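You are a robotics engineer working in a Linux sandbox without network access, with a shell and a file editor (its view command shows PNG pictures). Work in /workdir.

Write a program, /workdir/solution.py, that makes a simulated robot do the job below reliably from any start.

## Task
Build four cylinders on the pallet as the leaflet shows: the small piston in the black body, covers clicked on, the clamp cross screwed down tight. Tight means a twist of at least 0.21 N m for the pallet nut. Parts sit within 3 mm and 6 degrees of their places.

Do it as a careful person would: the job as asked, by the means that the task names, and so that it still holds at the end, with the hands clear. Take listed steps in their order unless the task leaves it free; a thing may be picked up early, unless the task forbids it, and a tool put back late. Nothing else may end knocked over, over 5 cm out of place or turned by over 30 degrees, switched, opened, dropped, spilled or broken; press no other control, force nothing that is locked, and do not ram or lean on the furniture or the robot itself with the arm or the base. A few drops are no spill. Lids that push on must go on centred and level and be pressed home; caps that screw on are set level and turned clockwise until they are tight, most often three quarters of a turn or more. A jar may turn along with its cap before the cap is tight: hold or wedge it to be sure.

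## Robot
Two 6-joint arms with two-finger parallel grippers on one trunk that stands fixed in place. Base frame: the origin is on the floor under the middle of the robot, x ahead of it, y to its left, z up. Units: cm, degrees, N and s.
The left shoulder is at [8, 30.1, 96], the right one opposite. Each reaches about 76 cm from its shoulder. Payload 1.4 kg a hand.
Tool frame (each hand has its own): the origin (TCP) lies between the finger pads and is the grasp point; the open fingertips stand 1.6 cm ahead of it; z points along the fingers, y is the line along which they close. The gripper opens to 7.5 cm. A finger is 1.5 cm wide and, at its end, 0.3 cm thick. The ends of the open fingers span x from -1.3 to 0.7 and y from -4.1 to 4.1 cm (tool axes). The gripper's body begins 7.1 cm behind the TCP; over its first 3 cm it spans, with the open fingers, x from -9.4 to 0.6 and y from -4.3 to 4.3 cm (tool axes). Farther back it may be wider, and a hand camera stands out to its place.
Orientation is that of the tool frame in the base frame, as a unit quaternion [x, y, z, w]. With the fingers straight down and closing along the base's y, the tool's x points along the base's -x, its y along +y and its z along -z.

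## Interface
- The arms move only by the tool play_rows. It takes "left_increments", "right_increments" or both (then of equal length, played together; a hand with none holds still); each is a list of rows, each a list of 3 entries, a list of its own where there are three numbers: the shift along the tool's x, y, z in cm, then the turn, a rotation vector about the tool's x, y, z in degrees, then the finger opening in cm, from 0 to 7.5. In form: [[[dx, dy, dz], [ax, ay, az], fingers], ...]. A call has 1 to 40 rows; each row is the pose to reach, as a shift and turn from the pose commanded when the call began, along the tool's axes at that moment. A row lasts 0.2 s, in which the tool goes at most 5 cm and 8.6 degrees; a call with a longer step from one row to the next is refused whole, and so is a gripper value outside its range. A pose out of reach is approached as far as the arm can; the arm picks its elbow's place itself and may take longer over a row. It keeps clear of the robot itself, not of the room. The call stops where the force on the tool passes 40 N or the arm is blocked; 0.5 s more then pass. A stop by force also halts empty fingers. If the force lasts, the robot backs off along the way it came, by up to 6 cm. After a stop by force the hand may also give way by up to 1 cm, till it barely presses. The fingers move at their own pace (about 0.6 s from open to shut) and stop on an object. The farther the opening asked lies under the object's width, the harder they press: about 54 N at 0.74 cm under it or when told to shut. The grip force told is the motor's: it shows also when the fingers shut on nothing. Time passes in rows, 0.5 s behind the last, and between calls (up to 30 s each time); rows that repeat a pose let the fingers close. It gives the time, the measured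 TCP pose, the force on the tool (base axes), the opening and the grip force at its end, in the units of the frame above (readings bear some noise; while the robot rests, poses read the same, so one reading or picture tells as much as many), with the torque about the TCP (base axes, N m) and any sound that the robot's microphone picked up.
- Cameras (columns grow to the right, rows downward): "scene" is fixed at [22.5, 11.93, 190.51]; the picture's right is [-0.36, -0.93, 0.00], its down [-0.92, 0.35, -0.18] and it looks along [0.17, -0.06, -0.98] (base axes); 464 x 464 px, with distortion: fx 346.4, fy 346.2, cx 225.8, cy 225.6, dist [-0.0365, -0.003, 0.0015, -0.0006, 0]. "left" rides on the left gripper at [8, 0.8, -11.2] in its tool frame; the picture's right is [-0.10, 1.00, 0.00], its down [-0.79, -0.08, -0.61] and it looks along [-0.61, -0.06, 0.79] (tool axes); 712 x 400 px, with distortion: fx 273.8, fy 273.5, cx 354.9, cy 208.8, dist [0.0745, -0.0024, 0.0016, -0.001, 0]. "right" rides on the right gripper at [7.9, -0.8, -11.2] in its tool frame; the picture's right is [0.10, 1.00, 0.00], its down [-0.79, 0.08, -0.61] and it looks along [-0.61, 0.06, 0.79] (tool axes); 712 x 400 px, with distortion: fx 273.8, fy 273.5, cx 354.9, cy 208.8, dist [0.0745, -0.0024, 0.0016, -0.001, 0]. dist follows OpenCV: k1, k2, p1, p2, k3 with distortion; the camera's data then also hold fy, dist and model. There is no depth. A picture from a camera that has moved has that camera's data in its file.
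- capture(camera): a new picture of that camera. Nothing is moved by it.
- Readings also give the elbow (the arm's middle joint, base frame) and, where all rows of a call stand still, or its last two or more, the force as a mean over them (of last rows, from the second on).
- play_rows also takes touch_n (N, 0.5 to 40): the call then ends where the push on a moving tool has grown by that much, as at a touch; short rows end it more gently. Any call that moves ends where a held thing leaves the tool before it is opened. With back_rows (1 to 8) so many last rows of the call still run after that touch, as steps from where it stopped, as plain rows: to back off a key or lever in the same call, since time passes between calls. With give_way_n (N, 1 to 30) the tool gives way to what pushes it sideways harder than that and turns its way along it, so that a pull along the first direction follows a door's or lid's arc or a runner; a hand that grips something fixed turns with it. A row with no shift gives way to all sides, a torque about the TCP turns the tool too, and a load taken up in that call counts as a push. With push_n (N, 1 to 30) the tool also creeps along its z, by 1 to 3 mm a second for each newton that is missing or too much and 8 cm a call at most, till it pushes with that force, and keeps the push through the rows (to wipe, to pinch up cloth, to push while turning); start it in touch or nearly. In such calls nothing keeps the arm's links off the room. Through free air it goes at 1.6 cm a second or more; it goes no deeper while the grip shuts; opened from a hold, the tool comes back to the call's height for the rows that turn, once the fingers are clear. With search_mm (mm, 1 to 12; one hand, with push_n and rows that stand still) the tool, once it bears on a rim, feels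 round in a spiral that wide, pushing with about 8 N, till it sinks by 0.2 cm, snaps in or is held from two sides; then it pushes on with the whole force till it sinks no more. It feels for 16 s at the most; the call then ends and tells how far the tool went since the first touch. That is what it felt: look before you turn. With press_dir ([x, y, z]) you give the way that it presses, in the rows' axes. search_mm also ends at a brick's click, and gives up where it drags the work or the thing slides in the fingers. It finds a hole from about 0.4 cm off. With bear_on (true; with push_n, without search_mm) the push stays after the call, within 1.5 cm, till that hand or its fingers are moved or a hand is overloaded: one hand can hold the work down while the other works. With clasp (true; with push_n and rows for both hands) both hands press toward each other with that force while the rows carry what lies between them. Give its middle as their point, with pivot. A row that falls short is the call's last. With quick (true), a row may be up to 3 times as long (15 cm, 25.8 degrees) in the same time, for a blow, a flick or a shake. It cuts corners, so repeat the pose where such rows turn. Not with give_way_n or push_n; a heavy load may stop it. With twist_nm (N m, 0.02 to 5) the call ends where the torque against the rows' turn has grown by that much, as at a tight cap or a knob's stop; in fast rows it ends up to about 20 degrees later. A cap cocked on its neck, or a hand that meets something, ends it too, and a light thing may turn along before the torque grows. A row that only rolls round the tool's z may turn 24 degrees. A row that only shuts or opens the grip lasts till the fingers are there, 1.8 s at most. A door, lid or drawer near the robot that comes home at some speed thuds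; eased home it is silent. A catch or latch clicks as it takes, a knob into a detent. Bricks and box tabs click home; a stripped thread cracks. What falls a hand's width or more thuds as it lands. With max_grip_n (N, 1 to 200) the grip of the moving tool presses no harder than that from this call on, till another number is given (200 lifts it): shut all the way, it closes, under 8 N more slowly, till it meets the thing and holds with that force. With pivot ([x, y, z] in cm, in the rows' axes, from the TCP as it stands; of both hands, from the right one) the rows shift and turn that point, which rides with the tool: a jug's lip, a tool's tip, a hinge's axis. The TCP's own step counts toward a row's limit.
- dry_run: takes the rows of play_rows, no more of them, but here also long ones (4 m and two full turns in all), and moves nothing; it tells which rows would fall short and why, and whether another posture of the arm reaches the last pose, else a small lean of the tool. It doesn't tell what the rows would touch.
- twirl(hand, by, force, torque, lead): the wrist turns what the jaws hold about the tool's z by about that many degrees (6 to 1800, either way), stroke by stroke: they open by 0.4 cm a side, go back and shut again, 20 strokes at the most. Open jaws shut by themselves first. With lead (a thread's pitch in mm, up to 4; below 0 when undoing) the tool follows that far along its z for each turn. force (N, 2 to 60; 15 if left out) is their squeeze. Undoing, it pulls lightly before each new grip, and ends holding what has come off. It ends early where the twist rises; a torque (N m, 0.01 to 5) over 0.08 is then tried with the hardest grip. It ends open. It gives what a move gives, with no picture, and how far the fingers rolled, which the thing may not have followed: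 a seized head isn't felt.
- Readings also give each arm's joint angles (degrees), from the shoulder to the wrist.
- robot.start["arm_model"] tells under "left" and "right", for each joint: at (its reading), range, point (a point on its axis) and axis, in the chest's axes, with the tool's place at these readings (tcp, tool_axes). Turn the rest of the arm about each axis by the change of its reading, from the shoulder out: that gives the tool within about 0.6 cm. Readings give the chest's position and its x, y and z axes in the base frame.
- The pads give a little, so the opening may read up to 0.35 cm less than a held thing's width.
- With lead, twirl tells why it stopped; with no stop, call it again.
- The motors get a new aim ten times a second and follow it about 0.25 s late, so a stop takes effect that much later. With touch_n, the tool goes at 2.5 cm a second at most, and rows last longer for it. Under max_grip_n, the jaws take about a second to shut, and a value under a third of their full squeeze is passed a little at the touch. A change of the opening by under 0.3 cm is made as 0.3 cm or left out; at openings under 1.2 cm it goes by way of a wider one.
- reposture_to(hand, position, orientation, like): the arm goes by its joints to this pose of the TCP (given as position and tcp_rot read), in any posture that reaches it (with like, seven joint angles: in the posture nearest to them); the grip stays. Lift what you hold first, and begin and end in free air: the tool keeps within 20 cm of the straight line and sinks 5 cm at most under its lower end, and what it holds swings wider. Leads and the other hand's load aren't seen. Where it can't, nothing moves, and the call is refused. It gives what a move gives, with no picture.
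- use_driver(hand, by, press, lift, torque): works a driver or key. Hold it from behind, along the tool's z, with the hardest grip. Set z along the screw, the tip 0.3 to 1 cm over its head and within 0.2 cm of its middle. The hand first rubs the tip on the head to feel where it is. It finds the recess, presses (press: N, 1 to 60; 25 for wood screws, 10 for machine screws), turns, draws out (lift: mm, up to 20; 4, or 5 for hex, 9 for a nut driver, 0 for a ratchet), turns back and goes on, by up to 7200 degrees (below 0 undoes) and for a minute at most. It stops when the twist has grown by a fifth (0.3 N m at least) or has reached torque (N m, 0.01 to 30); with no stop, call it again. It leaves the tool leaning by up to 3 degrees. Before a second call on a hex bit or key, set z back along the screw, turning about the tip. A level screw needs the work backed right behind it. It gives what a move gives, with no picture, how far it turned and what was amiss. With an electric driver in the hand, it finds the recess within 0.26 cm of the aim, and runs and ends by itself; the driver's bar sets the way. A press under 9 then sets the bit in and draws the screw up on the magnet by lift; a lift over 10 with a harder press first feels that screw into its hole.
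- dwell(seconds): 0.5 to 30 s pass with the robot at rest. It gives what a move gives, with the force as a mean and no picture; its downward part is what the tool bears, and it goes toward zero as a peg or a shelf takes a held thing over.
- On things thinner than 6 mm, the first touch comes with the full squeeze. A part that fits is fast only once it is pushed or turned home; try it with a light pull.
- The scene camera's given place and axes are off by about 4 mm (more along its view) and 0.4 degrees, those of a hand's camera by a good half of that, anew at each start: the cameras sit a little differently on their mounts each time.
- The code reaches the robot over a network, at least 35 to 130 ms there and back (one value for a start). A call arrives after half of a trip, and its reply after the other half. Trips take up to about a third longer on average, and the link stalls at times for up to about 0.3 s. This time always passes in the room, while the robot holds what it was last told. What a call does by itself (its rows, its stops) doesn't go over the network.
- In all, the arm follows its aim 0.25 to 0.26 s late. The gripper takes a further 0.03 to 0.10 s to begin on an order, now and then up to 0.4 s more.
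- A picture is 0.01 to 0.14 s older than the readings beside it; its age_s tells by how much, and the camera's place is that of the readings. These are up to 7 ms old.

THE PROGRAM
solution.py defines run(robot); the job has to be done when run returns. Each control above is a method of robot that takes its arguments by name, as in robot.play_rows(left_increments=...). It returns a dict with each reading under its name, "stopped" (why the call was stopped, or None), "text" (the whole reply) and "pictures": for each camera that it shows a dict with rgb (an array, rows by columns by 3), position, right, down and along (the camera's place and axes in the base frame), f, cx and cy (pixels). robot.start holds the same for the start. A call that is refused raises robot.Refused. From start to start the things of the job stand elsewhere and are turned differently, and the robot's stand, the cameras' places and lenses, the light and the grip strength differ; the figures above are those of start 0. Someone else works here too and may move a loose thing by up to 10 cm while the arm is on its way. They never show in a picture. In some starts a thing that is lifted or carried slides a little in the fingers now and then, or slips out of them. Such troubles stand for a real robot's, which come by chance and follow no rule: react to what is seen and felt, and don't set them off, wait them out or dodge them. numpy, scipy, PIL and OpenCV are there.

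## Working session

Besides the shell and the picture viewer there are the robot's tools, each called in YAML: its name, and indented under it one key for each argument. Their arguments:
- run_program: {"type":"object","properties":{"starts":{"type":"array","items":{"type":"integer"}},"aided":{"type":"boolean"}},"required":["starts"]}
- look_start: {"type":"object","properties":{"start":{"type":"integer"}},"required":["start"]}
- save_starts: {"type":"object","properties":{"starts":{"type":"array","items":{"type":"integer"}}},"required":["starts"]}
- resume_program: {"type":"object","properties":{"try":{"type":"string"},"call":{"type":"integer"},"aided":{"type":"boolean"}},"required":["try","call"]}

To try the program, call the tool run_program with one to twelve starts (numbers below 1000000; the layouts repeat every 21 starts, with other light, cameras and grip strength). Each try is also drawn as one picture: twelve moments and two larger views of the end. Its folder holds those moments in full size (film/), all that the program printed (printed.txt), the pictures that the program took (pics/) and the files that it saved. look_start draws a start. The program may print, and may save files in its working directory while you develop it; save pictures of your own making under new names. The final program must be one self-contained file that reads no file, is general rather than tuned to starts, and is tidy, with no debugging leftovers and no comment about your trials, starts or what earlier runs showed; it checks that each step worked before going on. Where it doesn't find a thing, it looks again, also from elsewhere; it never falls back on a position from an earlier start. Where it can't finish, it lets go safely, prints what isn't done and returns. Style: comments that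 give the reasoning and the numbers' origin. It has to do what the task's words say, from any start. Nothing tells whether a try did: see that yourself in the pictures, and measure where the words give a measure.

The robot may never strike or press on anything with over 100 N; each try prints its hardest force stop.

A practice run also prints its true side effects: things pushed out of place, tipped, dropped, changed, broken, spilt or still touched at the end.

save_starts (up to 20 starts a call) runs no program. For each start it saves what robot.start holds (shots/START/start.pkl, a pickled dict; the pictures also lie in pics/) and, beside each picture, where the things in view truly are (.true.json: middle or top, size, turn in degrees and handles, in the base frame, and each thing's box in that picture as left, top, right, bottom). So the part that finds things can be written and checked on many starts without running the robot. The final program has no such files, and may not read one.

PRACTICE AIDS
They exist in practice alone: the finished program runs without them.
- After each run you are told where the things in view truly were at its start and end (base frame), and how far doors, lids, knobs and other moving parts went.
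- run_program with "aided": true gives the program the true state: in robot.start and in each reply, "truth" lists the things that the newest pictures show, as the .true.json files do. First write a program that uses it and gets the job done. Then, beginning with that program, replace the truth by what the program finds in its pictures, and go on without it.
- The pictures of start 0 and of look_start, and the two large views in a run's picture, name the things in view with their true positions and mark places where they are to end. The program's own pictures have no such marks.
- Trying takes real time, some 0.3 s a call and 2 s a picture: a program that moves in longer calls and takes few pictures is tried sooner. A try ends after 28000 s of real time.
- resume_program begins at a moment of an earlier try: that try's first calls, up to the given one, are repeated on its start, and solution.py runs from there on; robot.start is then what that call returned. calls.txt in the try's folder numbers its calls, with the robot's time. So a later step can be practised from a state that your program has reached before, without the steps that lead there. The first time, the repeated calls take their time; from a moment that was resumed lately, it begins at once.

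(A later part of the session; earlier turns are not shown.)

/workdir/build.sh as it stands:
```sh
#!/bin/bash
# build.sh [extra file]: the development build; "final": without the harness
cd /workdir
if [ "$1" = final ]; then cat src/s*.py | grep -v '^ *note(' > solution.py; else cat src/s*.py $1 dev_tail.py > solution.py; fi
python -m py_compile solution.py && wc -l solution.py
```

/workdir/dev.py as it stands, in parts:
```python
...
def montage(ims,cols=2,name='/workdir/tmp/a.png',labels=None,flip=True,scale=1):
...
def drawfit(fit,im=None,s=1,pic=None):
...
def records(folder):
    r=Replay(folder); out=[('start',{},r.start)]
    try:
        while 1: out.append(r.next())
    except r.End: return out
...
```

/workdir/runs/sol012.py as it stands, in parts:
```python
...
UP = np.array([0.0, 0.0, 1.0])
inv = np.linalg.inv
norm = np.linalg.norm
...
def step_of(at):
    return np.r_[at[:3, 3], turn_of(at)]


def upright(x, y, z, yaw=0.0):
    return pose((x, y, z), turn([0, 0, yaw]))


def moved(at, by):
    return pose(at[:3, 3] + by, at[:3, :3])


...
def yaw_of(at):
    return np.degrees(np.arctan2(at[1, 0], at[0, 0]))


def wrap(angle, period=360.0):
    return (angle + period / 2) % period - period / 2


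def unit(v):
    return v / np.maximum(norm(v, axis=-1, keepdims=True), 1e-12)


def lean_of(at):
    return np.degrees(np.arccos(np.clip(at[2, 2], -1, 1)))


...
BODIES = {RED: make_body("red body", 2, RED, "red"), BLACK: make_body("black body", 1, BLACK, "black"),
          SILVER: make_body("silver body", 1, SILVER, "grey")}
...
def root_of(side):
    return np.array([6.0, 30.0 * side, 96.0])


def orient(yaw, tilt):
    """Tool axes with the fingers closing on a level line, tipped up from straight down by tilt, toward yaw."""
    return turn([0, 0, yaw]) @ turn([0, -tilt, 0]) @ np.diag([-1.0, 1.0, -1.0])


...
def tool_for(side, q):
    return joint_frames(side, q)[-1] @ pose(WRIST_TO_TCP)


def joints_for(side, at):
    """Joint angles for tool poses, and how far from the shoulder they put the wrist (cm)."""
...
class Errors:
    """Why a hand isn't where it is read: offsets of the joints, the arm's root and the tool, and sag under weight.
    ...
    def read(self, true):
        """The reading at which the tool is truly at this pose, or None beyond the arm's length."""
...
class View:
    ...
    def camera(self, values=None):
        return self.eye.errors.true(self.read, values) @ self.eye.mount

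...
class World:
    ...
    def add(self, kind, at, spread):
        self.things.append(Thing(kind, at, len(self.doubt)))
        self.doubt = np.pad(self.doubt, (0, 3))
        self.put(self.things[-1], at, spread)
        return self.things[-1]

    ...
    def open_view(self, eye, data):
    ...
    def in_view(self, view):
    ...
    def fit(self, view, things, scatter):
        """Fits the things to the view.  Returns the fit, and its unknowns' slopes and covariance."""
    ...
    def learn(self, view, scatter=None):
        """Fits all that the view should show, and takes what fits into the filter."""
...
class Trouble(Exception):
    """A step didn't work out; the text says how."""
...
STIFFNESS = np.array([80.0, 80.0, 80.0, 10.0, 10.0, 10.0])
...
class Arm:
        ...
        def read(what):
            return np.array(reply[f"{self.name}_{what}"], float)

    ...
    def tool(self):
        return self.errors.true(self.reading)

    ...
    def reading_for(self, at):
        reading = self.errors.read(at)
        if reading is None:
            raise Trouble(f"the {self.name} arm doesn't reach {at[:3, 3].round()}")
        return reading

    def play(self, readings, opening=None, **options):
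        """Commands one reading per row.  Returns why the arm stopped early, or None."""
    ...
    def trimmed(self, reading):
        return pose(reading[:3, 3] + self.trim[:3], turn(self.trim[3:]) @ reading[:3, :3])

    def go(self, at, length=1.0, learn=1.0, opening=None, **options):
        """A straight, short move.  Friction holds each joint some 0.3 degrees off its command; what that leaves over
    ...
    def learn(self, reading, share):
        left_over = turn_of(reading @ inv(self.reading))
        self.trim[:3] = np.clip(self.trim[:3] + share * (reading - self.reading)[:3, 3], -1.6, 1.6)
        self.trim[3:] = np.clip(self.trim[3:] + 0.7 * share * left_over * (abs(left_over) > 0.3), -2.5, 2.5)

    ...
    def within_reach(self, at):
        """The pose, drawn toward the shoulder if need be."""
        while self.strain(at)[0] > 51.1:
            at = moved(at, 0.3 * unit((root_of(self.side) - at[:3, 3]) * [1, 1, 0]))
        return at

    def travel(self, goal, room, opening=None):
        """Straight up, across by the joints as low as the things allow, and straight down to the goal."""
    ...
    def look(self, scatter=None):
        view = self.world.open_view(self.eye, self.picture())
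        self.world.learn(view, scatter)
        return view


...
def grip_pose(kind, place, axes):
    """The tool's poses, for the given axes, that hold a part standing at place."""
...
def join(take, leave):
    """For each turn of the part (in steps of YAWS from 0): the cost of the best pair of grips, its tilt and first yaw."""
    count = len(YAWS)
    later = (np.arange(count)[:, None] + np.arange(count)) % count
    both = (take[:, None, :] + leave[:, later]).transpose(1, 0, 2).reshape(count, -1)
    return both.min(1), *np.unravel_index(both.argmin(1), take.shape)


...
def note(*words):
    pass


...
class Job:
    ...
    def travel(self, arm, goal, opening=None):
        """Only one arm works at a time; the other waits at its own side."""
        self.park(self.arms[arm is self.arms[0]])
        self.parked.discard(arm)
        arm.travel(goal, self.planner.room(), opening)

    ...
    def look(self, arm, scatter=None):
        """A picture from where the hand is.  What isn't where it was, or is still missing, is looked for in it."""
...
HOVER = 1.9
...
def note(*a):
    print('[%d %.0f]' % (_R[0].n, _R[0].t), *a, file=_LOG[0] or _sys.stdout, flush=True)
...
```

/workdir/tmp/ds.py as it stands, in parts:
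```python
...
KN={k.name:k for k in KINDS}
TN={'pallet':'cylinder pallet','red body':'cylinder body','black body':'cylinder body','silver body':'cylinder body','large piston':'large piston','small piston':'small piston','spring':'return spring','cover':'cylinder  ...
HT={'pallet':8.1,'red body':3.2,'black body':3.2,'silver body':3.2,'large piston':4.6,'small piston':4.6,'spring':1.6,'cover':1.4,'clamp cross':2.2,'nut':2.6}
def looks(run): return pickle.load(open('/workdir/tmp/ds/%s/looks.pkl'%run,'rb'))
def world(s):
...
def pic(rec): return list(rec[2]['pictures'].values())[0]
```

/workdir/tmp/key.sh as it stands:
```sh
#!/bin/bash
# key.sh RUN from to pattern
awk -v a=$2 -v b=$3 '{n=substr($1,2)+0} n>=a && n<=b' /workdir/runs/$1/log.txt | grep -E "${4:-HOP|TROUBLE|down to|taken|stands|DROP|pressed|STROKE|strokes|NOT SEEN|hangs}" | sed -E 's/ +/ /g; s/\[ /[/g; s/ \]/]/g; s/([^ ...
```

```bash
cd /workdir/tmp; cat > cnt.py <<'E'
import sys,re,collections
for run in sys.argv[1:]:
    out=[]; cur=None
    for l in open('/workdir/runs/%s/log.txt'%run):
        m=re.search(r'HOP ([a-z ]+) \[.*tilt (\d+).*(True|False)',l)
        if m: cur=[m[1].replace(' ','')[:5]+('' if m[3]=='True' else '~'),m[2],0,0,'']; out.append(cur); prev=''; continue
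        if cur is None: continue
        if '] m4' in l: cur[2]+=1; prev='m4'
        if 'down to' in l and prev=='m4': cur[3]+=1; prev=''
        if 'DROPPED' in l: cur[4]+='D'
        m=re.search(r'surprise ([\d.]+)',l)
        if m and float(m[1])>16: cur[4]+='s'
        if 'wiggle' in l: cur[4]+='w'
    print(run[4:],' '.join('%s%s:%d/%d%s'%tuple(c) for c in out))
E
python cnt.py 012_start{0,1,2,3,4,6,7,8}; python - <<'E'
from ds import *
for place,yaw,tilt in (((60,5.3,75.8),-75,45),((59.5,8.5,75.8),-30,50),((59.5,8.5,75.8),-22,35),((55,8,75.8),-25,25),((50,15,75.8),-20,15),((44,10,75.8),-25,10)):
    at=grip_pose(BODIES[RED],np.array(place),orient(yaw,tilt)); q,st=joints_for(1,at)
    J=np.array([(tool_for(1,q+0.1*e)-tool_for(1,q))[:3,3]/100/np.radians(.1) for e in np.eye(6)]).T
    C=J/STIFFNESS@J.T*100; r=unit((at[:3,3]-root_of(1))*[1,1,0]); B=np.array([r,np.cross(UP,r),UP]); C=B@C@B.T
    print(tilt,'stretch %.1f'%st,'C diag',np.diag(C),'u',C[:,2]/C[2,2],'F for 1cm down',np.linalg.solve(C,-UP))
E
grep -h "surprise" ../runs/012_start*/log.txt | awk '{for(i=1;i<=NF;i++) if($i=="surprise" && $(i+1)>16) print}' | sed -E 's/ +/ /g' | cut -c1-120 | head -30
```

```text
start0 palle25:0/0 palle20:1/1s redbo20:1/1 black20:1/1 silve20:1/1 redbo30:1/1 small40:1/1 large25:2/1 large30:1/1 large30:1/1 sprin30:1/1 sprin40:1/1 sprin40:1/1 sprin30:2/1 cover20:1/1 cover20:1/1 cover20:2/1 cover40:1/1 clamp40:2/1 nut25:1/1
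start1 palle~25:3/1 palle30:1/1 redbo45:14/8
start2 palle45:1/1 redbo45:6/4 black40:1/1 silve25:4/4 redbo35:1/1 large35:1/1 small30:3/1 large25:1/1 large35:1/1 sprin35:2/1 sprin30:1/1 sprin25:2/1 sprin45:1/1 cover35:8/6 cover30:1/1 cover30:1/1 cover20:1/1 clamp25:1/1 nut30:2/2
start3 palle20:5/4 black20:1/1 redbo15:1/1 redbo30:1/1 silve20:1/1 small20:2/1 large20:3/1 large20:1/1 large20:1/1 sprin20:3/1 sprin20:1/1 sprin40:1/1 sprin15:2/1 cover25:1/1 cover25:1/1 cover25:1/1 cover20:0/0 cover20:1/1 clamp20:3/2 nut25:1/1
start4 palle~25:1/1 palle25:1/1 redbo40:1/1 black25:1/1 silve20:1/1 redbo35:1/1 small30:1/1 large25:1/1 large20:1/1 large50:2/2 sprin25:1/1 sprin30:1/1 sprin35:1/1 sprin40:1/1 cover25:1/1 cover30:1/1 cover25:2/1 cover30:3/3 clamp45:3/2 nut50:1/1
start6 palle~40:1/1 palle20:3/2 redbo20:1/1 black50:8/8
start7 palle20:0/0 palle25:2/1 black20:1/1 redbo20:1/1s redbo30:1/1 silve20:1/1s large20:1/1 small30:2/1s large20:2/1 large25:1/1 sprin25:1/1 sprin20:3/1 sprin20:1/1 sprin30:1/1 cover25:2/1 cover20:1/1 cover30:13/8
start8 palle20:2/2 black20:2/1 redbo20:1/1 redbo30:1/1 silve20:0/0D silve20:3/1 small25:12/8s
45 stretch 48.7 C diag [0.6  0.7  0.64] u [ 0.62 -0.08  1.  ] F for 1cm down [ 1.97 -0.5  -2.83]
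50 stretch 39.8 C diag [0.55 0.7  0.77] u [ 0.73 -0.    1.  ] F for 1cm down [ 5.46 -0.26 -5.28]
35 stretch 45.4 C diag [0.66 0.71 0.62] u [0.77 0.   1.  ] F for 1cm down [ 2.65 -0.   -3.64]
25 stretch 45.7 C diag [0.73 0.65 0.48] u [ 0.79 -0.    1.  ] F for 1cm down [ 1.84 -0.   -3.54]
15 stretch 43.0 C diag [0.79 0.57 0.33] u [0.78 0.   1.  ] F for 1cm down [ 1.32  0.   -4.09]
10 stretch 41.6 C diag [0.8  0.53 0.27] u [ 0.69 -0.    1.  ] F for 1cm down [ 1.02 -0.01 -4.4 ]
[42 56] hold share 0.93/715 surprise 106.2 loose [ 0.15 0.08 -0.64 0.51 -1.13 2.08] used [ 0.15 0.08 -0.64 0.51 -1.13 2.
[95 112] hold share 0.92/81 surprise 38.6 loose [-0.06 -0.01 -0.44 -0.05 1.4 0.04] used [-0.06 -0.01 -0.43 -0.04 1.39 0.
[133 153] hold share 0.95/56 surprise 18.1 loose [-0.3 0.19 -0.09 0.57 0.86 0. ] used [-0.3 0.19 -0.09 0.57 0.86 0. ]
[183 210] hold share 0.87/72 surprise 89.4 loose [-0.08 0.41 -0.57 5.07 0.98 -0.01] used [-0.08 0.41 -0.57 5.07 0.97 -0.
[200 234] hold share 0.73/68 surprise 63.7 loose [ 0.2 0.24 -0.61 1.83 -1.61 -0.09] used [ 0.2 0.24 -0.61 1.82 -1.62 -0.
```

```bash
cd /workdir; cat > tmp/ex_ins.py <<'E'
def compliance(arm):
    q = joints_for(arm.side, arm.reading)[0]
    J = np.array([(tool_for(arm.side, q + 0.1 * e) - tool_for(arm.side, q))[:3, 3] / 100 / np.radians(0.1) for e in np.eye(6)]).T
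    return q, J, J / STIFFNESS @ J.T * 100
def forced(arm, reading, F):
    q = joints_for(arm.side, reading)[0]; J = compliance(arm)[1]
    return tool_for(arm.side, q + np.degrees(J.T @ F / STIFFNESS))
def remedy(arm, method, aim, height, goal):
    q, J, C = compliance(arm); u = C[:, 2] / C[2, 2]
    if method == 1:
        z = max(goal - 0.2, height() - 0.7)
        mid = moved(aim(z), -0.3 * u * [1, 1, 0])
        r = np.r_[np.linspace(0.15, 0.45, 6), [0.45] * 8, 0.3, 0.15]
        arm.play([arm.trimmed(arm.reading_for(moved(mid, a * np.array([np.cos(k * np.pi / 3.5), np.sin(k * np.pi / 3.5), 0])))) for k, a in enumerate(r)])
    if method == 2:
        r = np.r_[np.linspace(0.2, 0.8, 6), [0.8] * 8, 0.5, 0.2]
        base = arm.trimmed(arm.reading_for(aim(height())))
        arm.play([forced(arm, base, np.array([a * np.cos(k * np.pi / 3.5), a * np.sin(k * np.pi / 3.5), -min(3.0, 1 + k)])) for k, a in enumerate(r)])
    if method == 3:
        arm.play([arm.aim] * 2, push_n=6, search_mm=4, press_dir=(arm.aim[:3, :3].T @ -UP).tolist())
        note("TEXT", [l for l in arm.text.split('\n') if not l.startswith(('left_', 'right_', 't:', 'chest'))])
        arm.aim = arm.reading
    arm.go(aim(goal - 0.05), 0.4, learn=0)
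_insert = Job.insert
DONE = set()
def insert(self, hop, seat):
    arm, eye, kind = hop.arm, hop.arm.eye, seat.kind
    group = 'body' if 'body' in kind.name else 'piston' if 'piston' in kind.name else kind.name
    if not hop.last or group not in TEST or group in DONE or 180 - lean_of(hop.leave) < MIN_TILT and group == 'body' and len([t for t in self.world.things if t.placed]) < 3:
        return _insert(self, hop, seat)
    DONE.add(group)
    def aim(height, offset=(0, 0, 0)):
        at, yaw = seat.at(height), yaw_of(hop.goal)
        yaw += wrap(yaw_of(at) - yaw, kind.period) if kind.period else 0
        return upright(*at[:3, 3] + offset, yaw) @ inv(eye.hold)
    def height():
        return (arm.tool() @ eye.hold)[2, 3] - seat.parent.at[2, 3]
    self.travel(arm, arm.within_reach(aim(seat.entry + HOVER)))
    out = unit((seat.at(0)[:3, 3] - root_of(arm.side)) * [1, 1, 0]); B = np.array([out, np.cross(UP, out), UP])
    goal = max(seat.release, seat.entry - 0.9)
    for method in (1, 2, 3):
      for o in ((0, 0), (.17, 0), (-.17, 0), (0, .2), (.33, 0), (-.33, 0), (0, -.33)):
        offset = np.r_[o, 0] @ B
        A = lambda h: aim(h, offset)
        self.look(arm); arm.go(A(seat.entry + 1.35), 0.5); arm.go(A(seat.entry + 0.9), 0.5); arm.go(A(seat.entry + 0.55), 0.5, 0.7); arm.go(A(seat.entry + 0.22), 0.5, 0.6)
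        miss = B @ (arm.tool() - aim(seat.entry + 0.22))[:3, 3]
        arm.go(A(goal - 0.05), 0.4, learn=0); h0 = height() - goal; h1 = None
        if h0 > 0.22:
            remedy(arm, method, A, height, goal); h1 = height() - goal
        note("TRIAL", group, "tilt %.0f" % (180 - lean_of(hop.leave)), "M", method, o, "at", miss[:2], "plain %.2f" % h0, "" if h1 is None else "after %.2f" % h1, B @ (arm.tool() - aim(goal))[:3, 3])
        arm.go(aim(goal + 0.3), 0.8, learn=0)
        arm.go(arm.within_reach(aim(seat.entry + HOVER + 0.3)), 0.8, learn=0)
        if method == 3 and h1 is not None: arm.aim, arm.trim, arm.halted = arm.reading, np.zeros(6), False; arm.go(arm.within_reach(aim(seat.entry + HOVER + 0.3)), 0.8)
    if DONE >= set(TEST): raise Trouble("experiment over")
    return _insert(self, hop, seat)
Job.insert = insert
TEST, MIN_TILT = ('body', 'piston'), 40
_lower = Job.lower
def lower(self, arm, seat, aim, height):
    if _lower(self, arm, seat, aim, height): return True
    if seat.kind.width == 4.0:
        remedy(arm, 2, aim, height, seat.release); note("extra", height() - seat.release)
        return height() < seat.release + 0.2
Job.lower = lower
E
./build.sh tmp/ex_ins.py
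```

```text
1940 solution.py
```

run_program:
  starts: [1,6,2,3]
  aided: true

```text
start 1: the program ran to its end; ended at 102 s after 92 calls; force stops 0; side effects: none; picture: runs/013_start1/film.png
truly, at the start (base frame, cm): cylinder pallet middle [56.9, 26.0, 78.0], turned 94.0 degrees; cylinder body middle [44.6, 35.3, 75.6], turned 94.0 degrees; large piston middle [42.3, -32.3, 76.3], turned -118.0 degrees; return spring middle [33.7, -32.3, 74.8], turned 137.0 degrees; cylinder body middle [43.4, 22.6, 75.6], turned 54.0 degrees; small piston middle [41.3, 14.1, 76.3], turned 121.0 degrees; return spring middle [46.9, -0.9, 74.8], turned 4.0 degrees; cylinder body middle [62.5, 38.6, 75.6], turned 81.0 degrees; large piston middle [52.2, -42.8, 76.3], turned -156.0 degrees; return spring middle [39.6, -27.8, 74.8], turned 13.0 degrees; cylinder body middle [68.3, 4.4, 75.6], turned -68.0 degrees; large piston middle [44.3, -41.1, 76.3], turned -149.0 degrees; return spring middle [38.2, -35.4, 74.8], turned -87.0 degrees; clamp cross middle [62.0, -24.1, 75.1], turned -141.0 degrees; cylinder cover middle [49.8, 41.8, 74.7], turned 107.0 degrees; cylinder cover middle [43.0, -7.4, 74.7], turned -166.0 degrees
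truly, at the end (base frame, cm): cylinder pallet middle [56.5, 2.0, 79.0], turned -90.0 degrees; cylinder body middle [44.6, 35.3, 75.6], turned 94.0 degrees; large piston middle [42.3, -32.3, 76.3], turned -118.0 degrees; return spring middle [33.7, -32.3, 74.8], turned 137.0 degrees; cylinder body middle [43.4, 22.6, 75.6], turned 54.0 degrees; small piston middle [41.3, 14.1, 76.3], turned 121.0 degrees; return spring middle [46.9, -0.9, 74.8], turned 4.0 degrees; cylinder body middle [62.5, 38.6, 75.6], turned 81.0 degrees; large piston middle [52.2, -42.8, 76.3], turned -156.0 degrees; return spring middle [39.6, -27.8, 74.8], turned 13.0 degrees; cylinder body middle [68.3, 4.4, 75.6], turned -68.0 degrees; large piston middle [44.3, -41.1, 76.3], turned -149.0 degrees; return spring middle [38.2, -35.4, 74.8], turned -87.0 degrees; clamp cross middle [62.0, -24.1, 75.1], turned -141.0 degrees; cylinder cover middle [49.8, 41.8, 74.7], turned 107.0 degrees; cylinder cover middle [43.0, -7.4, 74.7], turned -166.0 degrees
not done: the left hand was stopped on its way: out of reach
real 117 cpu 13

start 6: the program ran to its end; ended at 807 s after 596 calls; force stops 0; side effects: cy piston0 is still touched; picture: runs/013_start6/film.png
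truly, at the start (base frame, cm): cylinder pallet middle [67.1, 43.3, 78.0], turned 161.0 degrees; cylinder body middle [37.7, 55.0, 75.6], turned -166.0 degrees; large piston middle [47.6, -2.9, 76.3], turned -51.0 degrees; return spring middle [34.7, 16.7, 74.8], turned 40.0 degrees; cylinder body middle [68.9, 21.6, 75.6], turned 153.0 degrees; small piston middle [40.7, 4.3, 76.3], turned 150.0 degrees; return spring middle [39.0, -19.7, 74.8], turned -147.0 degrees; cylinder body middle [49.0, 30.0, 75.6], turned 13.0 degrees; large piston middle [34.7, -22.3, 76.3], turned 171.0 degrees; return spring middle [45.5, -11.6, 74.8], turned 48.0 degrees; cylinder body middle [42.6, 29.3, 75.6], turned -94.0 degrees; large piston middle [33.9, -6.1, 76.3], turned 109.0 degrees; return spring middle [35.1, 3.1, 74.8], turned -85.0 degrees; clamp cross middle [58.0, -7.4, 75.1], turned 124.0 degrees; cylinder cover middle [34.1, 21.9, 74.7], turned 91.0 degrees; cylinder cover middle [42.3, 10.3, 74.7], turned -84.0 degrees
truly, at the end (base frame, cm): cylinder pallet middle [56.5, 12.0, 79.0], turned -90.0 degrees; cylinder body middle [53.1, 8.6, 77.4], turned 154.0 degrees; large piston middle [59.2, 15.3, 81.7], turned -18.0 degrees; cylinder body middle [59.9, 8.7, 77.4], turned 137.0 degrees; small piston middle [40.7, 4.3, 76.3], turned 150.0 degrees; return spring middle [39.0, -19.7, 74.8], turned -147.0 degrees; cylinder body middle [53.1, 15.3, 77.4], turned -7.0 degrees; large piston middle [34.7, -22.3, 76.3], turned 171.0 degrees; return spring middle [45.5, -11.6, 74.8], turned 48.0 degrees; cylinder body middle [59.8, 15.4, 77.4], turned -62.0 degrees; large piston middle [33.9, -6.1, 76.3], turned 109.0 degrees; clamp cross middle [58.0, -7.4, 75.1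], turned 124.0 degrees; cylinder cover middle [34.1, 21.9, 74.7], turned 91.0 degrees; cylinder cover middle [42.3, 10.3, 74.7], turned -84.0 degrees; cylinder cover middle [40.4, -1.2, 74.7], turned -97.0 degrees; cylinder cover middle [70.0, 15.2, 74.7], turned 178.0 degrees
not done: experiment over
real 1187 cpu 34

start 2: the program ran to its end; ended at 407 s after 302 calls; force stops 0; side effects: none; picture: runs/013_start2/film.png
truly, at the start (base frame, cm): cylinder pallet middle [69.1, 33.3, 78.0], turned -127.0 degrees; cylinder body middle [43.2, 20.2, 75.6], turned -144.0 degrees; large piston middle [57.0, 10.3, 76.3], turned 115.0 degrees; return spring middle [37.9, -35.3, 74.8], turned 71.0 degrees; cylinder body middle [50.1, 15.5, 75.6], turned 178.0 degrees; small piston middle [52.0, -41.9, 76.3], turned 39.0 degrees; return spring middle [44.4, -39.7, 74.8], turned 51.0 degrees; cylinder body middle [41.0, 29.8, 75.6], turned -64.0 degrees; large piston middle [40.2, -28.3, 76.3], turned -42.0 degrees; return spring middle [60.7, -37.6, 74.8], turned 150.0 degrees; cylinder body middle [36.2, 38.0, 75.6], turned -64.0 degrees; large piston middle [36.3, -43.2, 76.3], turned -120.0 degrees; return spring middle [72.9, -35.6, 74.8], turned 137.0 degrees; clamp cross middle [59.3, -23.6, 75.1], turned 100.0 degrees; cylinder cover middle [42.0, -6.1, 74.7], turned 91.0 degrees; cylinder cover middle [63.8, 18.7, 74.7], turned -95.0 degrees
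truly, at the end (base frame, cm): cylinder pallet middle [56.5, -3.1, 79.0], turned -90.0 degrees; cylinder body middle [59.8, 0.4, 77.4], turned 166.0 degrees; large piston middle [57.0, 10.3, 76.3], turned 115.0 degrees; return spring middle [37.9, -35.3, 74.8], turned 71.0 degrees; cylinder body middle [59.9, -6.4, 77.4], turned -153.0 degrees; small piston middle [52.0, -41.9, 76.3], turned 39.0 degrees; return spring middle [44.4, -39.7, 74.8], turned 51.0 degrees; cylinder body middle [41.0, 29.8, 75.6], turned -64.0 degrees; large piston middle [40.2, -28.3, 76.3], turned -42.0 degrees; return spring middle [60.7, -37.6, 74.8], turned 150.0 degrees; cylinder body middle [36.2, 38.0, 75.6], turned -64.0 degrees; large piston middle [36.3, -43.2, 76.3], turned -120.0 degrees; return spring middle [72.9, -35.6, 74.8], turned 137.0 degrees; clamp cross middle [59.3, -23.6, 75.1], turned 100.0 degrees; cylinder cover middle [42.0, -6.1, 74.7], turned 91.0 degrees; cylinder cover middle [63.8, 18.7, 74.7], turned -95.0 degrees
not done: the left hand was stopped on its way: out of reach
real 557 cpu 23

start 3: the program ran to its end; ended at 634 s after 538 calls; force stops 0; side effects: cy piston1 is still touched; picture: runs/013_start3/film.png
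truly, at the start (base frame, cm): cylinder pallet middle [49.6, 34.1, 78.0], turned -9.0 degrees; cylinder body middle [60.1, 12.2, 75.6], turned -116.0 degrees; large piston middle [47.1, -28.7, 76.3], turned 154.0 degrees; return spring middle [61.0, 0.8, 74.8], turned -91.0 degrees; cylinder body middle [29.0, -12.3, 75.6], turned -146.0 degrees; small piston middle [30.1, -1.4, 76.3], turned 165.0 degrees; return spring middle [41.4, -28.2, 74.8], turned -150.0 degrees; cylinder body middle [32.6, 15.9, 75.6], turned 112.0 degrees; large piston middle [32.6, -20.7, 76.3], turned 96.0 degrees; return spring middle [37.4, 1.8, 74.8], turned 152.0 degrees; cylinder body middle [31.2, 8.2, 75.6], turned 74.0 degrees; large piston middle [37.5, 7.3, 76.3], turned -46.0 degrees; return spring middle [24.8, -18.7, 74.8], turned 63.0 degrees; clamp cross middle [44.5, -17.7, 75.1], turned -113.0 degrees; cylinder cover middle [22.9, 1.0, 74.7], turned 106.0 degrees; cylinder cover middle [33.7, 34.1, 74.7], turned -118.0 degrees
truly, at the end (base frame, cm): cylinder pallet middle [46.5, 2.0, 79.0], turned -90.0 degrees; cylinder body middle [43.1, -1.4, 77.4], turned -95.0 degrees; large piston middle [47.1, -28.7, 76.3], turned 154.0 degrees; return spring middle [61.0, 0.8, 74.8], turned -91.0 degrees; cylinder body middle [49.7, -1.8, 79.6], turned -130.0 degrees; small piston middle [49.6, -1.8, 81.9], turned 150.0 degrees; return spring middle [41.4, -28.2, 74.8], turned -150.0 degrees; cylinder body middle [43.1, 5.3, 77.4], turned 107.0 degrees; large piston middle [32.6, -20.7, 76.3], turned 96.0 degrees; return spring middle [37.4, 1.8, 74.8], turned 152.0 degrees; cylinder body middle [49.9, 5.4, 77.4], turned 124.0 degrees; large piston middle [37.5, 7.3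, 76.3], turned -46.0 degrees; return spring middle [24.8, -18.7, 74.8], turned 63.0 degrees; clamp cross middle [44.5, -17.7, 75.1], turned -113.0 degrees; cylinder cover middle [22.9, 1.0, 74.7], turned 106.0 degrees; cylinder cover middle [33.7, 34.1, 74.7], turned -118.0 degrees
not done: the right arm doesn't reach [51. -1. 85.]
real 877 cpu 34
```

```bash
cd /workdir; for s in 6 2 3; do tmp/key.sh 013_start$s 0 9999 "TRIAL|TEXT|extra" 200 | sed 's/TRIAL //; s/^\[[0-9]* [0-9]*\] //' | awk '/^TEXT/{n++; if(n>3) next} {print}'; done; tail -3 runs/013_start1/log.txt | sed -E 's/ +/ /g'| cut -c1-400;  tail -4 runs/013_start2/log.txt | sed -E 's/ +/ /g'| cut -c1-400
```

```text
body tilt 50 M 1 (0, 0) at [-.01 -0.] plain .50 after .51 [.05 .02 .51]
body tilt 50 M 1 (.17, 0) at [.03 -.02] plain .56 after .61 [.16 -.01 .6]
body tilt 50 M 1 (-.17, 0) at [-.23 -.02] plain .35 after -.15 [-.11 .05 -.16]
body tilt 50 M 1 (0, .2) at [-.07 .21] plain .56 after .42 [.04 .18 .42]
body tilt 50 M 1 (.33, 0) at [.37 -.06] plain .58 after .60 [.86 -.11 .58]
body tilt 50 M 1 (-.33, 0) at [-.18 .04] plain .46 after -.08 [-.15 .06 -.09]
body tilt 50 M 1 (0, -.33) at [-.05 -.42] plain .62 after .65 [.6 -.51 .63]
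body tilt 50 M 2 (0, 0) at [.06 .12] plain .48 after -.14 [-.07 0. -.14]
body tilt 50 M 2 (.17, 0) at [.14 -.05] plain .52 after -.12 [-.05 -.04 -.12]
body tilt 50 M 2 (-.17, 0) at [.02 -.16] plain .50 after -.14 [-.11 .06 -.14]
body tilt 50 M 2 (0, .2) at [.05 .24] plain .50 after -.01 [0. .13 -.01]
body tilt 50 M 2 (.33, 0) at [.2 .01] plain .67 after .65 [.78 .09 .64]
body tilt 50 M 2 (-.33, 0) at [-.27 .08] plain .34 after .08 [-.18 .11 .07]
body tilt 50 M 2 (0, -.33) at [.02 -.42] plain .63 after .66 [.42 -.39 .64]
body tilt 50 M 3 (0, 0) at [.01 .05] plain .06 [.02 .03 .06]
TEXT ["left joints allow a turn about the tool's z of: [110.0, -120.0]", 'the left tool went since the first touch: [-.08, .17, -.21]']
body tilt 50 M 3 (.17, 0) at [.23 -.21] plain .68 after .43 [.9 .09 .41]
body tilt 50 M 3 (-.17, 0) at [-.34 -.14] plain .04 [-.05 -0. .05]
body tilt 50 M 3 (0, .2) at [-.27 .1] plain -.07 [0. .17 -.05]
TEXT ["left joints allow a turn about the tool's z of: [110.0, -120.0]", 'the left tool went since the first touch: [-.12, .18, -.71]', 'stopped in row 2 (left hand): it sank and bears again
body tilt 50 M 3 (.33, 0) at [.08 -.13] plain .43 after -.16 [.06 -.01 -.16]
TEXT ["left joints allow a turn about the tool's z of: [110.0, -120.0]", 'the left tool went since the first touch: [-.22, .19, -.5]', 'stopped in row 2 (left hand): it sank and bears again,
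body tilt 50 M 3 (-.33, 0) at [-.46 -.06] plain .51 after .06 [-.22 .06 .06]
body tilt 50 M 3 (0, -.33) at [.01 -.28] plain .63 after .69 [.69 -.46 .67]
extra .017331322883617828
piston tilt 25 M 1 (0, 0) at [.04 .05] plain -.02 [.16 .02 -.01]
piston tilt 25 M 1 (.17, 0) at [.16 .03] plain .71 after .73 [.46 .05 .72]
piston tilt 25 M 1 (-.17, 0) at [-.15 .03] plain .46 after -.05 [-.01 .06 -.05]
piston tilt 25 M 1 (0, .2) at [.05 .27] plain .19 [.01 .07 .19]
piston tilt 25 M 1 (.33, 0) at [.31 -.1] plain .68 after .71 [.5 -.06 .71]
piston tilt 25 M 1 (-.33, 0) at [-.32 -.06] plain .51 after -.04 [-.19 .05 -.04]
piston tilt 25 M 1 (0, -.33) at [-.04 -.32] plain .68 after .70 [.25 -.31 .7]
piston tilt 25 M 2 (0, 0) at [-.04 .01] plain .02 [-.03 .04 .02]
piston tilt 25 M 2 (.17, 0) at [.11 -.01] plain .12 [.09 .06 .12]
piston tilt 25 M 2 (-.17, 0) at [-.16 -.01] plain .33 after -.34 [-.1 -.08 -.34]
piston tilt 25 M 2 (0, .2) at [.14 .19] plain .46 after -.41 [-.04 .27 -.41]
piston tilt 25 M 2 (.33, 0) at [.32 -.09] plain .65 after .71 [.52 .1 .71]
piston tilt 25 M 2 (-.33, 0) at [-.23 .03] plain .66 after .71 [-.19 .02 .71]
piston tilt 25 M 2 (0, -.33) at [.04 -.3] plain .13 [-.03 -.21 .13]
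piston tilt 25 M 3 (0, 0) at [.07 0.] plain .40 after -1.72 [.12 -.12 -1.73]
piston tilt 25 M 3 (.17, 0) at [.06 -.08] plain .56 after -1.59 [.26 .04 -1.59]
piston tilt 25 M 3 (-.17, 0) at [-.07 -.08] plain .29 after -1.63 [.16 -.1 -1.64]
piston tilt 25 M 3 (0, .2) at [-.08 .14] plain .42 after -1.56 [.23 .33 -1.56]
piston tilt 25 M 3 (.33, 0) at [.23 -.03] plain .53 after -.44 [.18 .02 -.44]
piston tilt 25 M 3 (-.33, 0) at [-.36 -.1] plain .62 after -1.68 [-.09 -.05 -1.68]
piston tilt 25 M 3 (0, -.33) at [0. -.35] plain .69 after .37 [.53 -.31 .36]
body tilt 45 M 1 (0, 0) at [-0. -.09] plain .52 after -.06 [-.07 -0. -.06]
body tilt 45 M 1 (.17, 0) at [.22 -.07] plain .72 after .65 [.72 -.19 .64]
body tilt 45 M 1 (-.17, 0) at [-.06 -.03] plain .53 after -.08 [-.17 .15 -.08]
body tilt 45 M 1 (0, .2) at [0. .15] plain .49 after -.06 [-.06 .23 -.06]
body tilt 45 M 1 (.33, 0) at [.27 .02] plain .63 after .65 [.92 -.07 .64]
body tilt 45 M 1 (-.33, 0) at [-.41 .05] plain .54 after .30 [-.19 -0. .3]
body tilt 45 M 1 (0, -.33) at [.05 -.32] plain .67 after .68 [.57 -.45 .67]
body tilt 45 M 2 (0, 0) at [.14 -.02] plain .69 after .01 [-.09 .07 .01]
body tilt 45 M 2 (.17, 0) at [.13 .03] plain .75 after .69 [.33 -.1 .69]
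body tilt 45 M 2 (-.17, 0) at [-.03 .02] plain .49 after -.06 [-.14 .01 -.06]
body tilt 45 M 2 (0, .2) at [.16 .06] plain .56 after -.01 [-.03 .2 -.01]
body tilt 45 M 2 (.33, 0) at [.42 -0.] plain .64 after .68 [.72 .04 .67]
body tilt 45 M 2 (-.33, 0) at [-.22 -.03] plain .33 after -.05 [-.19 -.07 -.06]
body tilt 45 M 2 (0, -.33) at [.09 -.36] plain .71 after .73 [.42 -.58 .73]
TEXT ["left joints allow a turn about the tool's z of: [80.0, -160.0]", 'the left tool went since the first touch: [-.19, .19, -.57]', 'stopped in row 2 (left hand): it sank and bears again,
body tilt 45 M 3 (0, 0) at [-0. -0.] plain .66 after -.05 [-.05 -0. -.05]
TEXT ["left joints allow a turn about the tool's z of: [80.0, -160.0]", 'the left tool went since the first touch: [.08, -.02, .06]']
body tilt 45 M 3 (.17, 0) at [.14 .08] plain .66 after .38 [1.48 .19 .36]
body tilt 45 M 3 (-.17, 0) at [-.07 .16] plain -.04 [.03 -.06 -.03]
body tilt 45 M 3 (0, .2) at [.08 .27] plain -.04 [.13 .16 -.03]
body tilt 45 M 3 (.33, 0) at [.22 -.02] plain -.05 [.15 -.03 -.04]
body tilt 45 M 3 (-.33, 0) at [-.14 -0.] plain -.11 [-.13 0. -.11]
body tilt 45 M 3 (0, -.33) at [.09 -.18] plain -.12 [.08 -.18 -.12]
body tilt 15 M 1 (0, 0) at [-.09 .01] plain .53 after -.01 [.05 -0. -.02]
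body tilt 15 M 1 (.17, 0) at [.12 -.06] plain .71 after .72 [.3 -.13 .72]
body tilt 15 M 1 (-.17, 0) at [.09 -.01] plain .16 [-.11 -.06 .16]
body tilt 15 M 1 (0, .2) at [.03 .25] plain .65 after .68 [.29 .24 .68]
body tilt 15 M 1 (.33, 0) at [.35 -.13] plain .68 after .67 [.4 -.05 .67]
body tilt 15 M 1 (-.33, 0) at [-.14 -.03] plain .36 after .17 [-.15 -.07 .17]
body tilt 15 M 1 (0, -.33) at [.06 -.42] plain .70 after .70 [.2 -.39 .69]
body tilt 15 M 2 (0, 0) at [-.2 0.] plain .42 after -.02 [-.04 -.11 -.02]
body tilt 15 M 2 (.17, 0) at [.01 -0.] plain .44 after -.07 [.02 .12 -.07]
body tilt 15 M 2 (-.17, 0) at [-.09 .04] plain .14 [-.06 -.13 .14]
body tilt 15 M 2 (0, .2) at [-.05 .25] plain .54 after -.02 [-.07 .14 -.02]
body tilt 15 M 2 (.33, 0) at [.28 -.02] plain .72 after .68 [.45 -.08 .68]
body tilt 15 M 2 (-.33, 0) at [-.11 -.01] plain .25 after .04 [-.12 -.08 .04]
body tilt 15 M 2 (0, -.33) at [.13 -.41] plain .69 after .64 [.08 -.36 .64]
body tilt 15 M 3 (0, 0) at [.17 -.04] plain -.05 [.03 .01 -.05]
TEXT ["left joints allow a turn about the tool's z of: [160.0, -70.0]", 'the left tool went since the first touch: [.09, .03, -.05]']
body tilt 15 M 3 (.17, 0) at [.26 -.02] plain .70 after .54 [.51 -.07 .54]
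body tilt 15 M 3 (-.17, 0) at [.02 -.01] plain .13 [-.15 -0. .13]
body tilt 15 M 3 (0, .2) at [.06 .24] plain .11 [-.03 .06 .11]
TEXT ["left joints allow a turn about the tool's z of: [160.0, -80.0]", 'the left tool went since the first touch: [-.52, .16, -.51]', 'stopped in row 2 (left hand): it sank and bears again,
body tilt 15 M 3 (.33, 0) at [.4 .05] plain .70 after -.09 [.04 .1 -.09]
body tilt 15 M 3 (-.33, 0) at [-.2 -.04] plain .12 [-.09 .02 .11]
TEXT ["left joints allow a turn about the tool's z of: [160.0, -80.0]", 'the left tool went since the first touch: [.05, .06, .01]']
body tilt 15 M 3 (0, -.33) at [-.05 -.28] plain .49 after -.18 [.09 -.29 -.18]
piston tilt 20 M 1 (0, 0) at [.02 .01] plain .24 after .09 [.05 -.06 .09]
piston tilt 20 M 1 (.17, 0) at [.25 .06] plain -.06 [.03 -.01 -.06]
piston tilt 20 M 1 (-.17, 0) at [-.16 .03] plain .12 [-.04 .06 .11]
piston tilt 20 M 1 (0, .2) at [-.02 .21] plain .26 after .07 [-.04 .13 .07]
piston tilt 20 M 1 (.33, 0) at [.28 .08] plain .69 after .70 [.65 -.03 .7]
piston tilt 20 M 1 (-.33, 0) at [-.3 .02] plain .25 after .06 [-.13 -.06 .05]
piston tilt 20 M 1 (0, -.33) at [-.03 -.37] plain -.17 [.03 -.32 -.17]
piston tilt 20 M 2 (0, 0) at [.17 .07] plain .06 [.09 .02 .06]
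piston tilt 20 M 2 (.17, 0) at [.14 .08] plain .52 after -.21 [.11 -.05 -.2]
piston tilt 20 M 2 (-.17, 0) at [-.04 .03] plain .10 [-.09 .02 .09]
piston tilt 20 M 2 (0, .2) at [-.01 .23] plain .15 [.04 .17 .15]
piston tilt 20 M 2 (.33, 0) at [.21 .06] plain .71 after .75 [.47 -.03 .75]
piston tilt 20 M 2 (-.33, 0) at [-.36 .08] plain .76 after .76 [-.31 .01 .76]
piston tilt 20 M 2 (0, -.33) at [-.11 -.39] plain .59 after .03 [.01 -.2 .03]
piston tilt 20 M 3 (0, 0) at [.08 .11] plain .21 [.03 .03 .21]
piston tilt 20 M 3 (.17, 0) at [.29 -.05] plain .01 [.1 .15 0.]
piston tilt 20 M 3 (-.17, 0) at [-.17 .12] plain -.03 [-.07 -.09 -.03]
piston tilt 20 M 3 (0, .2) at [-.11 .17] plain .74 after .59 [.49 .05 .59]
[91 98] l 18 rows [58.09 1.58 86.81] lag [0. 0. 0.] F [-1.4 1. -0.3] T [ 0.01 -0.04 0.04] w 5.85 ["left hand out of reach, approached as far as the arm can: row 2 (row 2: the arm can't take that pose from this posture; short by 0.8 cm and 0.0 degrees)"]
[91 98] TROUBLE the left hand was stopped on its way: out of reach
[92 102] l 15 rows [33.1 42.9 97.06] lag [ 0.1 -0.23 -0.07] F [3. 0.6 1.5] T [-0.01 -0.01 -0.02] w 5.85 
[300 404] r 19 rows [ 33.27 -42.63 97. ] lag [-0.08 -0.06 0.01] F [-0.1 0.3 -0.9] T [-0.02 0.01 0.02] w 4.97 
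[301 405] l 13 rows [ 32.34 41.17 100.78] lag [0. 0. 0.] F [-1.3 -0.2 -0.4] T [-0.02 -0.02 0.02] w 5.77 ['left hand out of reach, approached as far as the arm can: row 1 (row 1: joint 4 at its end (1 is at the shoulder); short by 1.1 cm and 3.0 degrees)']
[301 405] TROUBLE the left hand was stopped on its way: out of reach
[302 407] l 4 rows [33.21 42.72 97. ] lag [-0.02 -0.05 -0. ] F [3.7 1.4 0.9] T [ 0.06 -0.01 0. ] w 5.77 
```

```bash
cd /workdir/tmp; cat > t1.py <<'E'
from ds import *
run='012_start2'; R=dev.records('/workdir/runs/'+run); L=looks(run)
for l in L:
    if l['n'] in (647,654,660,778):
        w=world(l['before']); eye=w.eyes[l['eye']]; v=w.open_view(eye,pic(R[l['n']]))
        b=v.camera()@inv(eye.mount)
        local=np.arange(27)[Errors.LOCAL]+eye.slot; w.doubt[local,local]+=np.repeat([0.6,1.5],3)**2
        w.learn(v); a=v.camera()@inv(eye.mount)
        print(l['n'],step_of(inv(b)@a),joints_for(-1,v.read)[0],pic(R[l['n']]).get('age_s'),[round(s,2) for s in v.shares.values()])
        print('   reading before',R[l['n']-1][2]['right_position'],R[l['n']-1][2]['right_joint angles'],'pic read',v.read[:3,3])
        print(eye.errors.values)
E
python t1.py; grep -h "look shift" ../runs/012_start*/log.txt | sed -E 's/.*shift \[([^]]*)\] \[([^]]*)\].*/\1 \2/' | python -c "
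import sys,numpy as np
A=np.array([list(map(float,l.split())) for l in sys.stdin]); print(len(A), np.percentile(np.linalg.norm(A[:,:3],axis=1),[50,90,97,99]), np.percentile(np.linalg.norm(A[:,3:],axis=1),[50,90,97,99]))"
```

```text
647 [ 1.4   0.6   0.46 -0.18  0.98 -0.72] [ 22.58  63.22  34.64  58.05  57.07 -60.33] 0.032 [np.float64(0.12), np.float64(0.11), np.float64(0.09), np.float64(0.45), np.float64(0.26), np.float64(0.05), np.float64(0.04), np.float64(0.14), np.float64(0.06), np.float64(0.13), np.float64(0.14), np.float64(0.21), np.float64(0.38), np.float64(0.08), np.float64(0.03)]
   reading before [57.4, -2.3, 87.89] [22.5, 63.7, 0.0, 34.3, 58.5, 56.8, -60.3] pic read [57.54 -2.26 88.21]
[-0.48 -0.28  0.39  4.5   1.1  -3.61  1.24  0.6  -0.85 -0.18 -0.93 -0.05 -0.07  0.02 -0.26  0.12 -0.05 -0.03  0.56  0.1   0.58  1.37  0.61  0.49 -0.18  0.97 -0.71]
654 [-0.  0.  0. -0. -0. -0.] [ 22.66  62.56  35.8   57.79  56.99 -59.98] 0.023 [np.float64(0.16), np.float64(0.13), np.float64(0.21), np.float64(0.25), np.float64(0.22), np.float64(0.11), np.float64(0.04), np.float64(0.39), np.float64(0.08), np.float64(0.16), np.float64(0.16), np.float64(0.14), np.float64(0.25), np.float64(0.04), np.float64(0.03)]
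   reading before [57.12, -2.27, 87.95] [22.6, 63.0, 0.0, 35.4, 58.3, 56.7, -60.0] pic read [57.26 -2.25 88.23]
[-0.46 -0.28  0.39  4.47  1.09 -3.58  1.24  0.61 -0.84 -0.18 -0.93 -0.05 -0.07  0.02 -0.26  0.13 -0.05 -0.02  0.56  0.11  0.59 -0.   -0.01  0.    0.   -0.    0.  ]
660 [ 1.34  0.54  0.49 -0.13  0.95 -0.67] [ 22.47  63.75  33.43  59.16  56.7  -60.03] 0.039 [np.float64(0.23), np.float64(0.1), np.float64(0.13), np.float64(0.64), np.float64(0.0), np.float64(0.05), np.float64(0.07), np.float64(0.07), np.float64(0.07), np.float64(0.09), np.float64(0.07), np.float64(0.12), np.float64(0.15), np.float64(0.05), np.float64(0.04)]
   reading before [57.28, -2.32, 87.92] [22.4, 64.3, 0.0, 32.9, 59.7, 56.4, -60.0] pic read [57.43 -2.3  88.26]
[-0.48 -0.28  0.39  4.5   1.1  -3.6   1.24  0.6  -0.85 -0.18 -0.93 -0.05 -0.07  0.02 -0.26  0.12 -0.05 -0.03  0.56  0.1   0.58  1.32  0.55  0.51 -0.13  0.94 -0.66]
778 [ 1.66  1.17  0.81 -2.43  1.62  2.34] [ 22.03  60.6   39.92  63.92  56.65 -58.35] 0.019 [np.float64(0.95), np.float64(0.95), np.float64(0.83), np.float64(0.6), np.float64(0.53), np.float64(0.73), np.float64(0.54), np.float64(0.81), np.float64(0.76), np.float64(0.84), np.float64(0.89), np.float64(0.88), np.float64(0.18), np.float64(0.56), np.float64(0.33), np.float64(0.91)]
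   reading before [54.06, -4.01, 87.41] [22.0, 60.7, 0.0, 39.6, 64.0, 56.4, -58.3] pic read [54.01 -4.08 87.27]
[-0.46 -0.35  0.41  4.59  1.11 -3.58  1.18  0.59 -0.85 -0.18 -0.94 -0.05 -0.07  0.03 -0.26  0.12 -0.06 -0.03  0.55  0.1   0.56  1.67  1.06  0.9  -2.41  1.61  2.34]
1023 [0.0591608  0.15836661 0.30626786 0.43496172] [0.05       0.15961853 0.42894579 1.72267049]
```

```bash
cd /workdir/tmp; cat > t1.py <<'E'
from ds import *
run='012_start2'; R=dev.records('/workdir/runs/'+run); L=looks(run)
ims=[]
for l in L:
    if l['n'] in (647,654,660,778):
        for init in ([1.5,1,.7,-2.2,1.5,2.2],[0,0,0,-2.2,1.5,2.2],[0,0,0,0,0,0]):
            w=world(l['before']); eye=w.eyes[l['eye']]; v=w.open_view(eye,pic(R[l['n']]))
            b=v.camera()@inv(eye.mount); eye.errors.values[Errors.LOCAL]=init
            local=np.arange(27)[Errors.LOCAL]+eye.slot; w.doubt[local,local]+=np.repeat([0.6,1.5],3)**2
            w.learn(v); a=v.camera()@inv(eye.mount)
            print(l['n'],step_of(inv(b)@a),'%.2f'%np.average(list(v.shares.values()),weights=list(v.counts.values())))
        w=world(l['before']); eye=w.eyes[l['eye']]; v=w.open_view(eye,pic(R[l['n']]))
        f=w.fit(v,w.in_view(v),{})[0]; f.poses=[inv(v.camera())@t.at for t in w.in_view(v)]
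        ims.append(dev.drawfit(f))
        print([ (t['name'],t['centre'],t['tilt']) for t in R[l['n']][2]['truth'] if t['name'] in('cylinder pallet','pallet nut')])
dev.montage(ims[:2],2)
E
python t1.py
```

```text
647 [ 1.93  2.08  1.42 -3.24  1.8   2.46] 0.88
647 [-1.99 -0.63 -0.25 -2.19 -0.04  3.47] 0.18
647 [ 1.4   0.61  0.47 -0.18  0.99 -0.72] 0.12
[('cylinder pallet', [56.5, -3.0, 79.0], 0)]
654 [ 1.79  1.72  1.36 -3.45  1.76  2.3 ] 0.88
654 [ 1.78  1.73  1.37 -3.49  1.78  2.29] 0.73
654 [ 0.    0.01 -0.   -0.    0.   -0.  ] 0.14
[('cylinder pallet', [56.5, -3.1, 79.0], 0)]
660 [ 1.9   1.89  1.37 -3.54  1.76  2.16] 0.89
660 [ 0.   0.  -0.  -2.2  1.5  2.2] 0.18
660 [ 0.  0. -0. -0.  0. -0.] 0.10
[('cylinder pallet', [56.5, -3.0, 79.0], 0)]
778 [ 1.65  1.16  0.8  -2.45  1.62  2.35] 0.83
778 [ 1.65  1.16  0.8  -2.44  1.65  2.35] 0.83
778 [ 1.66  1.17  0.81 -2.44  1.62  2.34] 0.83
[('cylinder pallet', [56.5, -3.0, 79.0], 0)]
```

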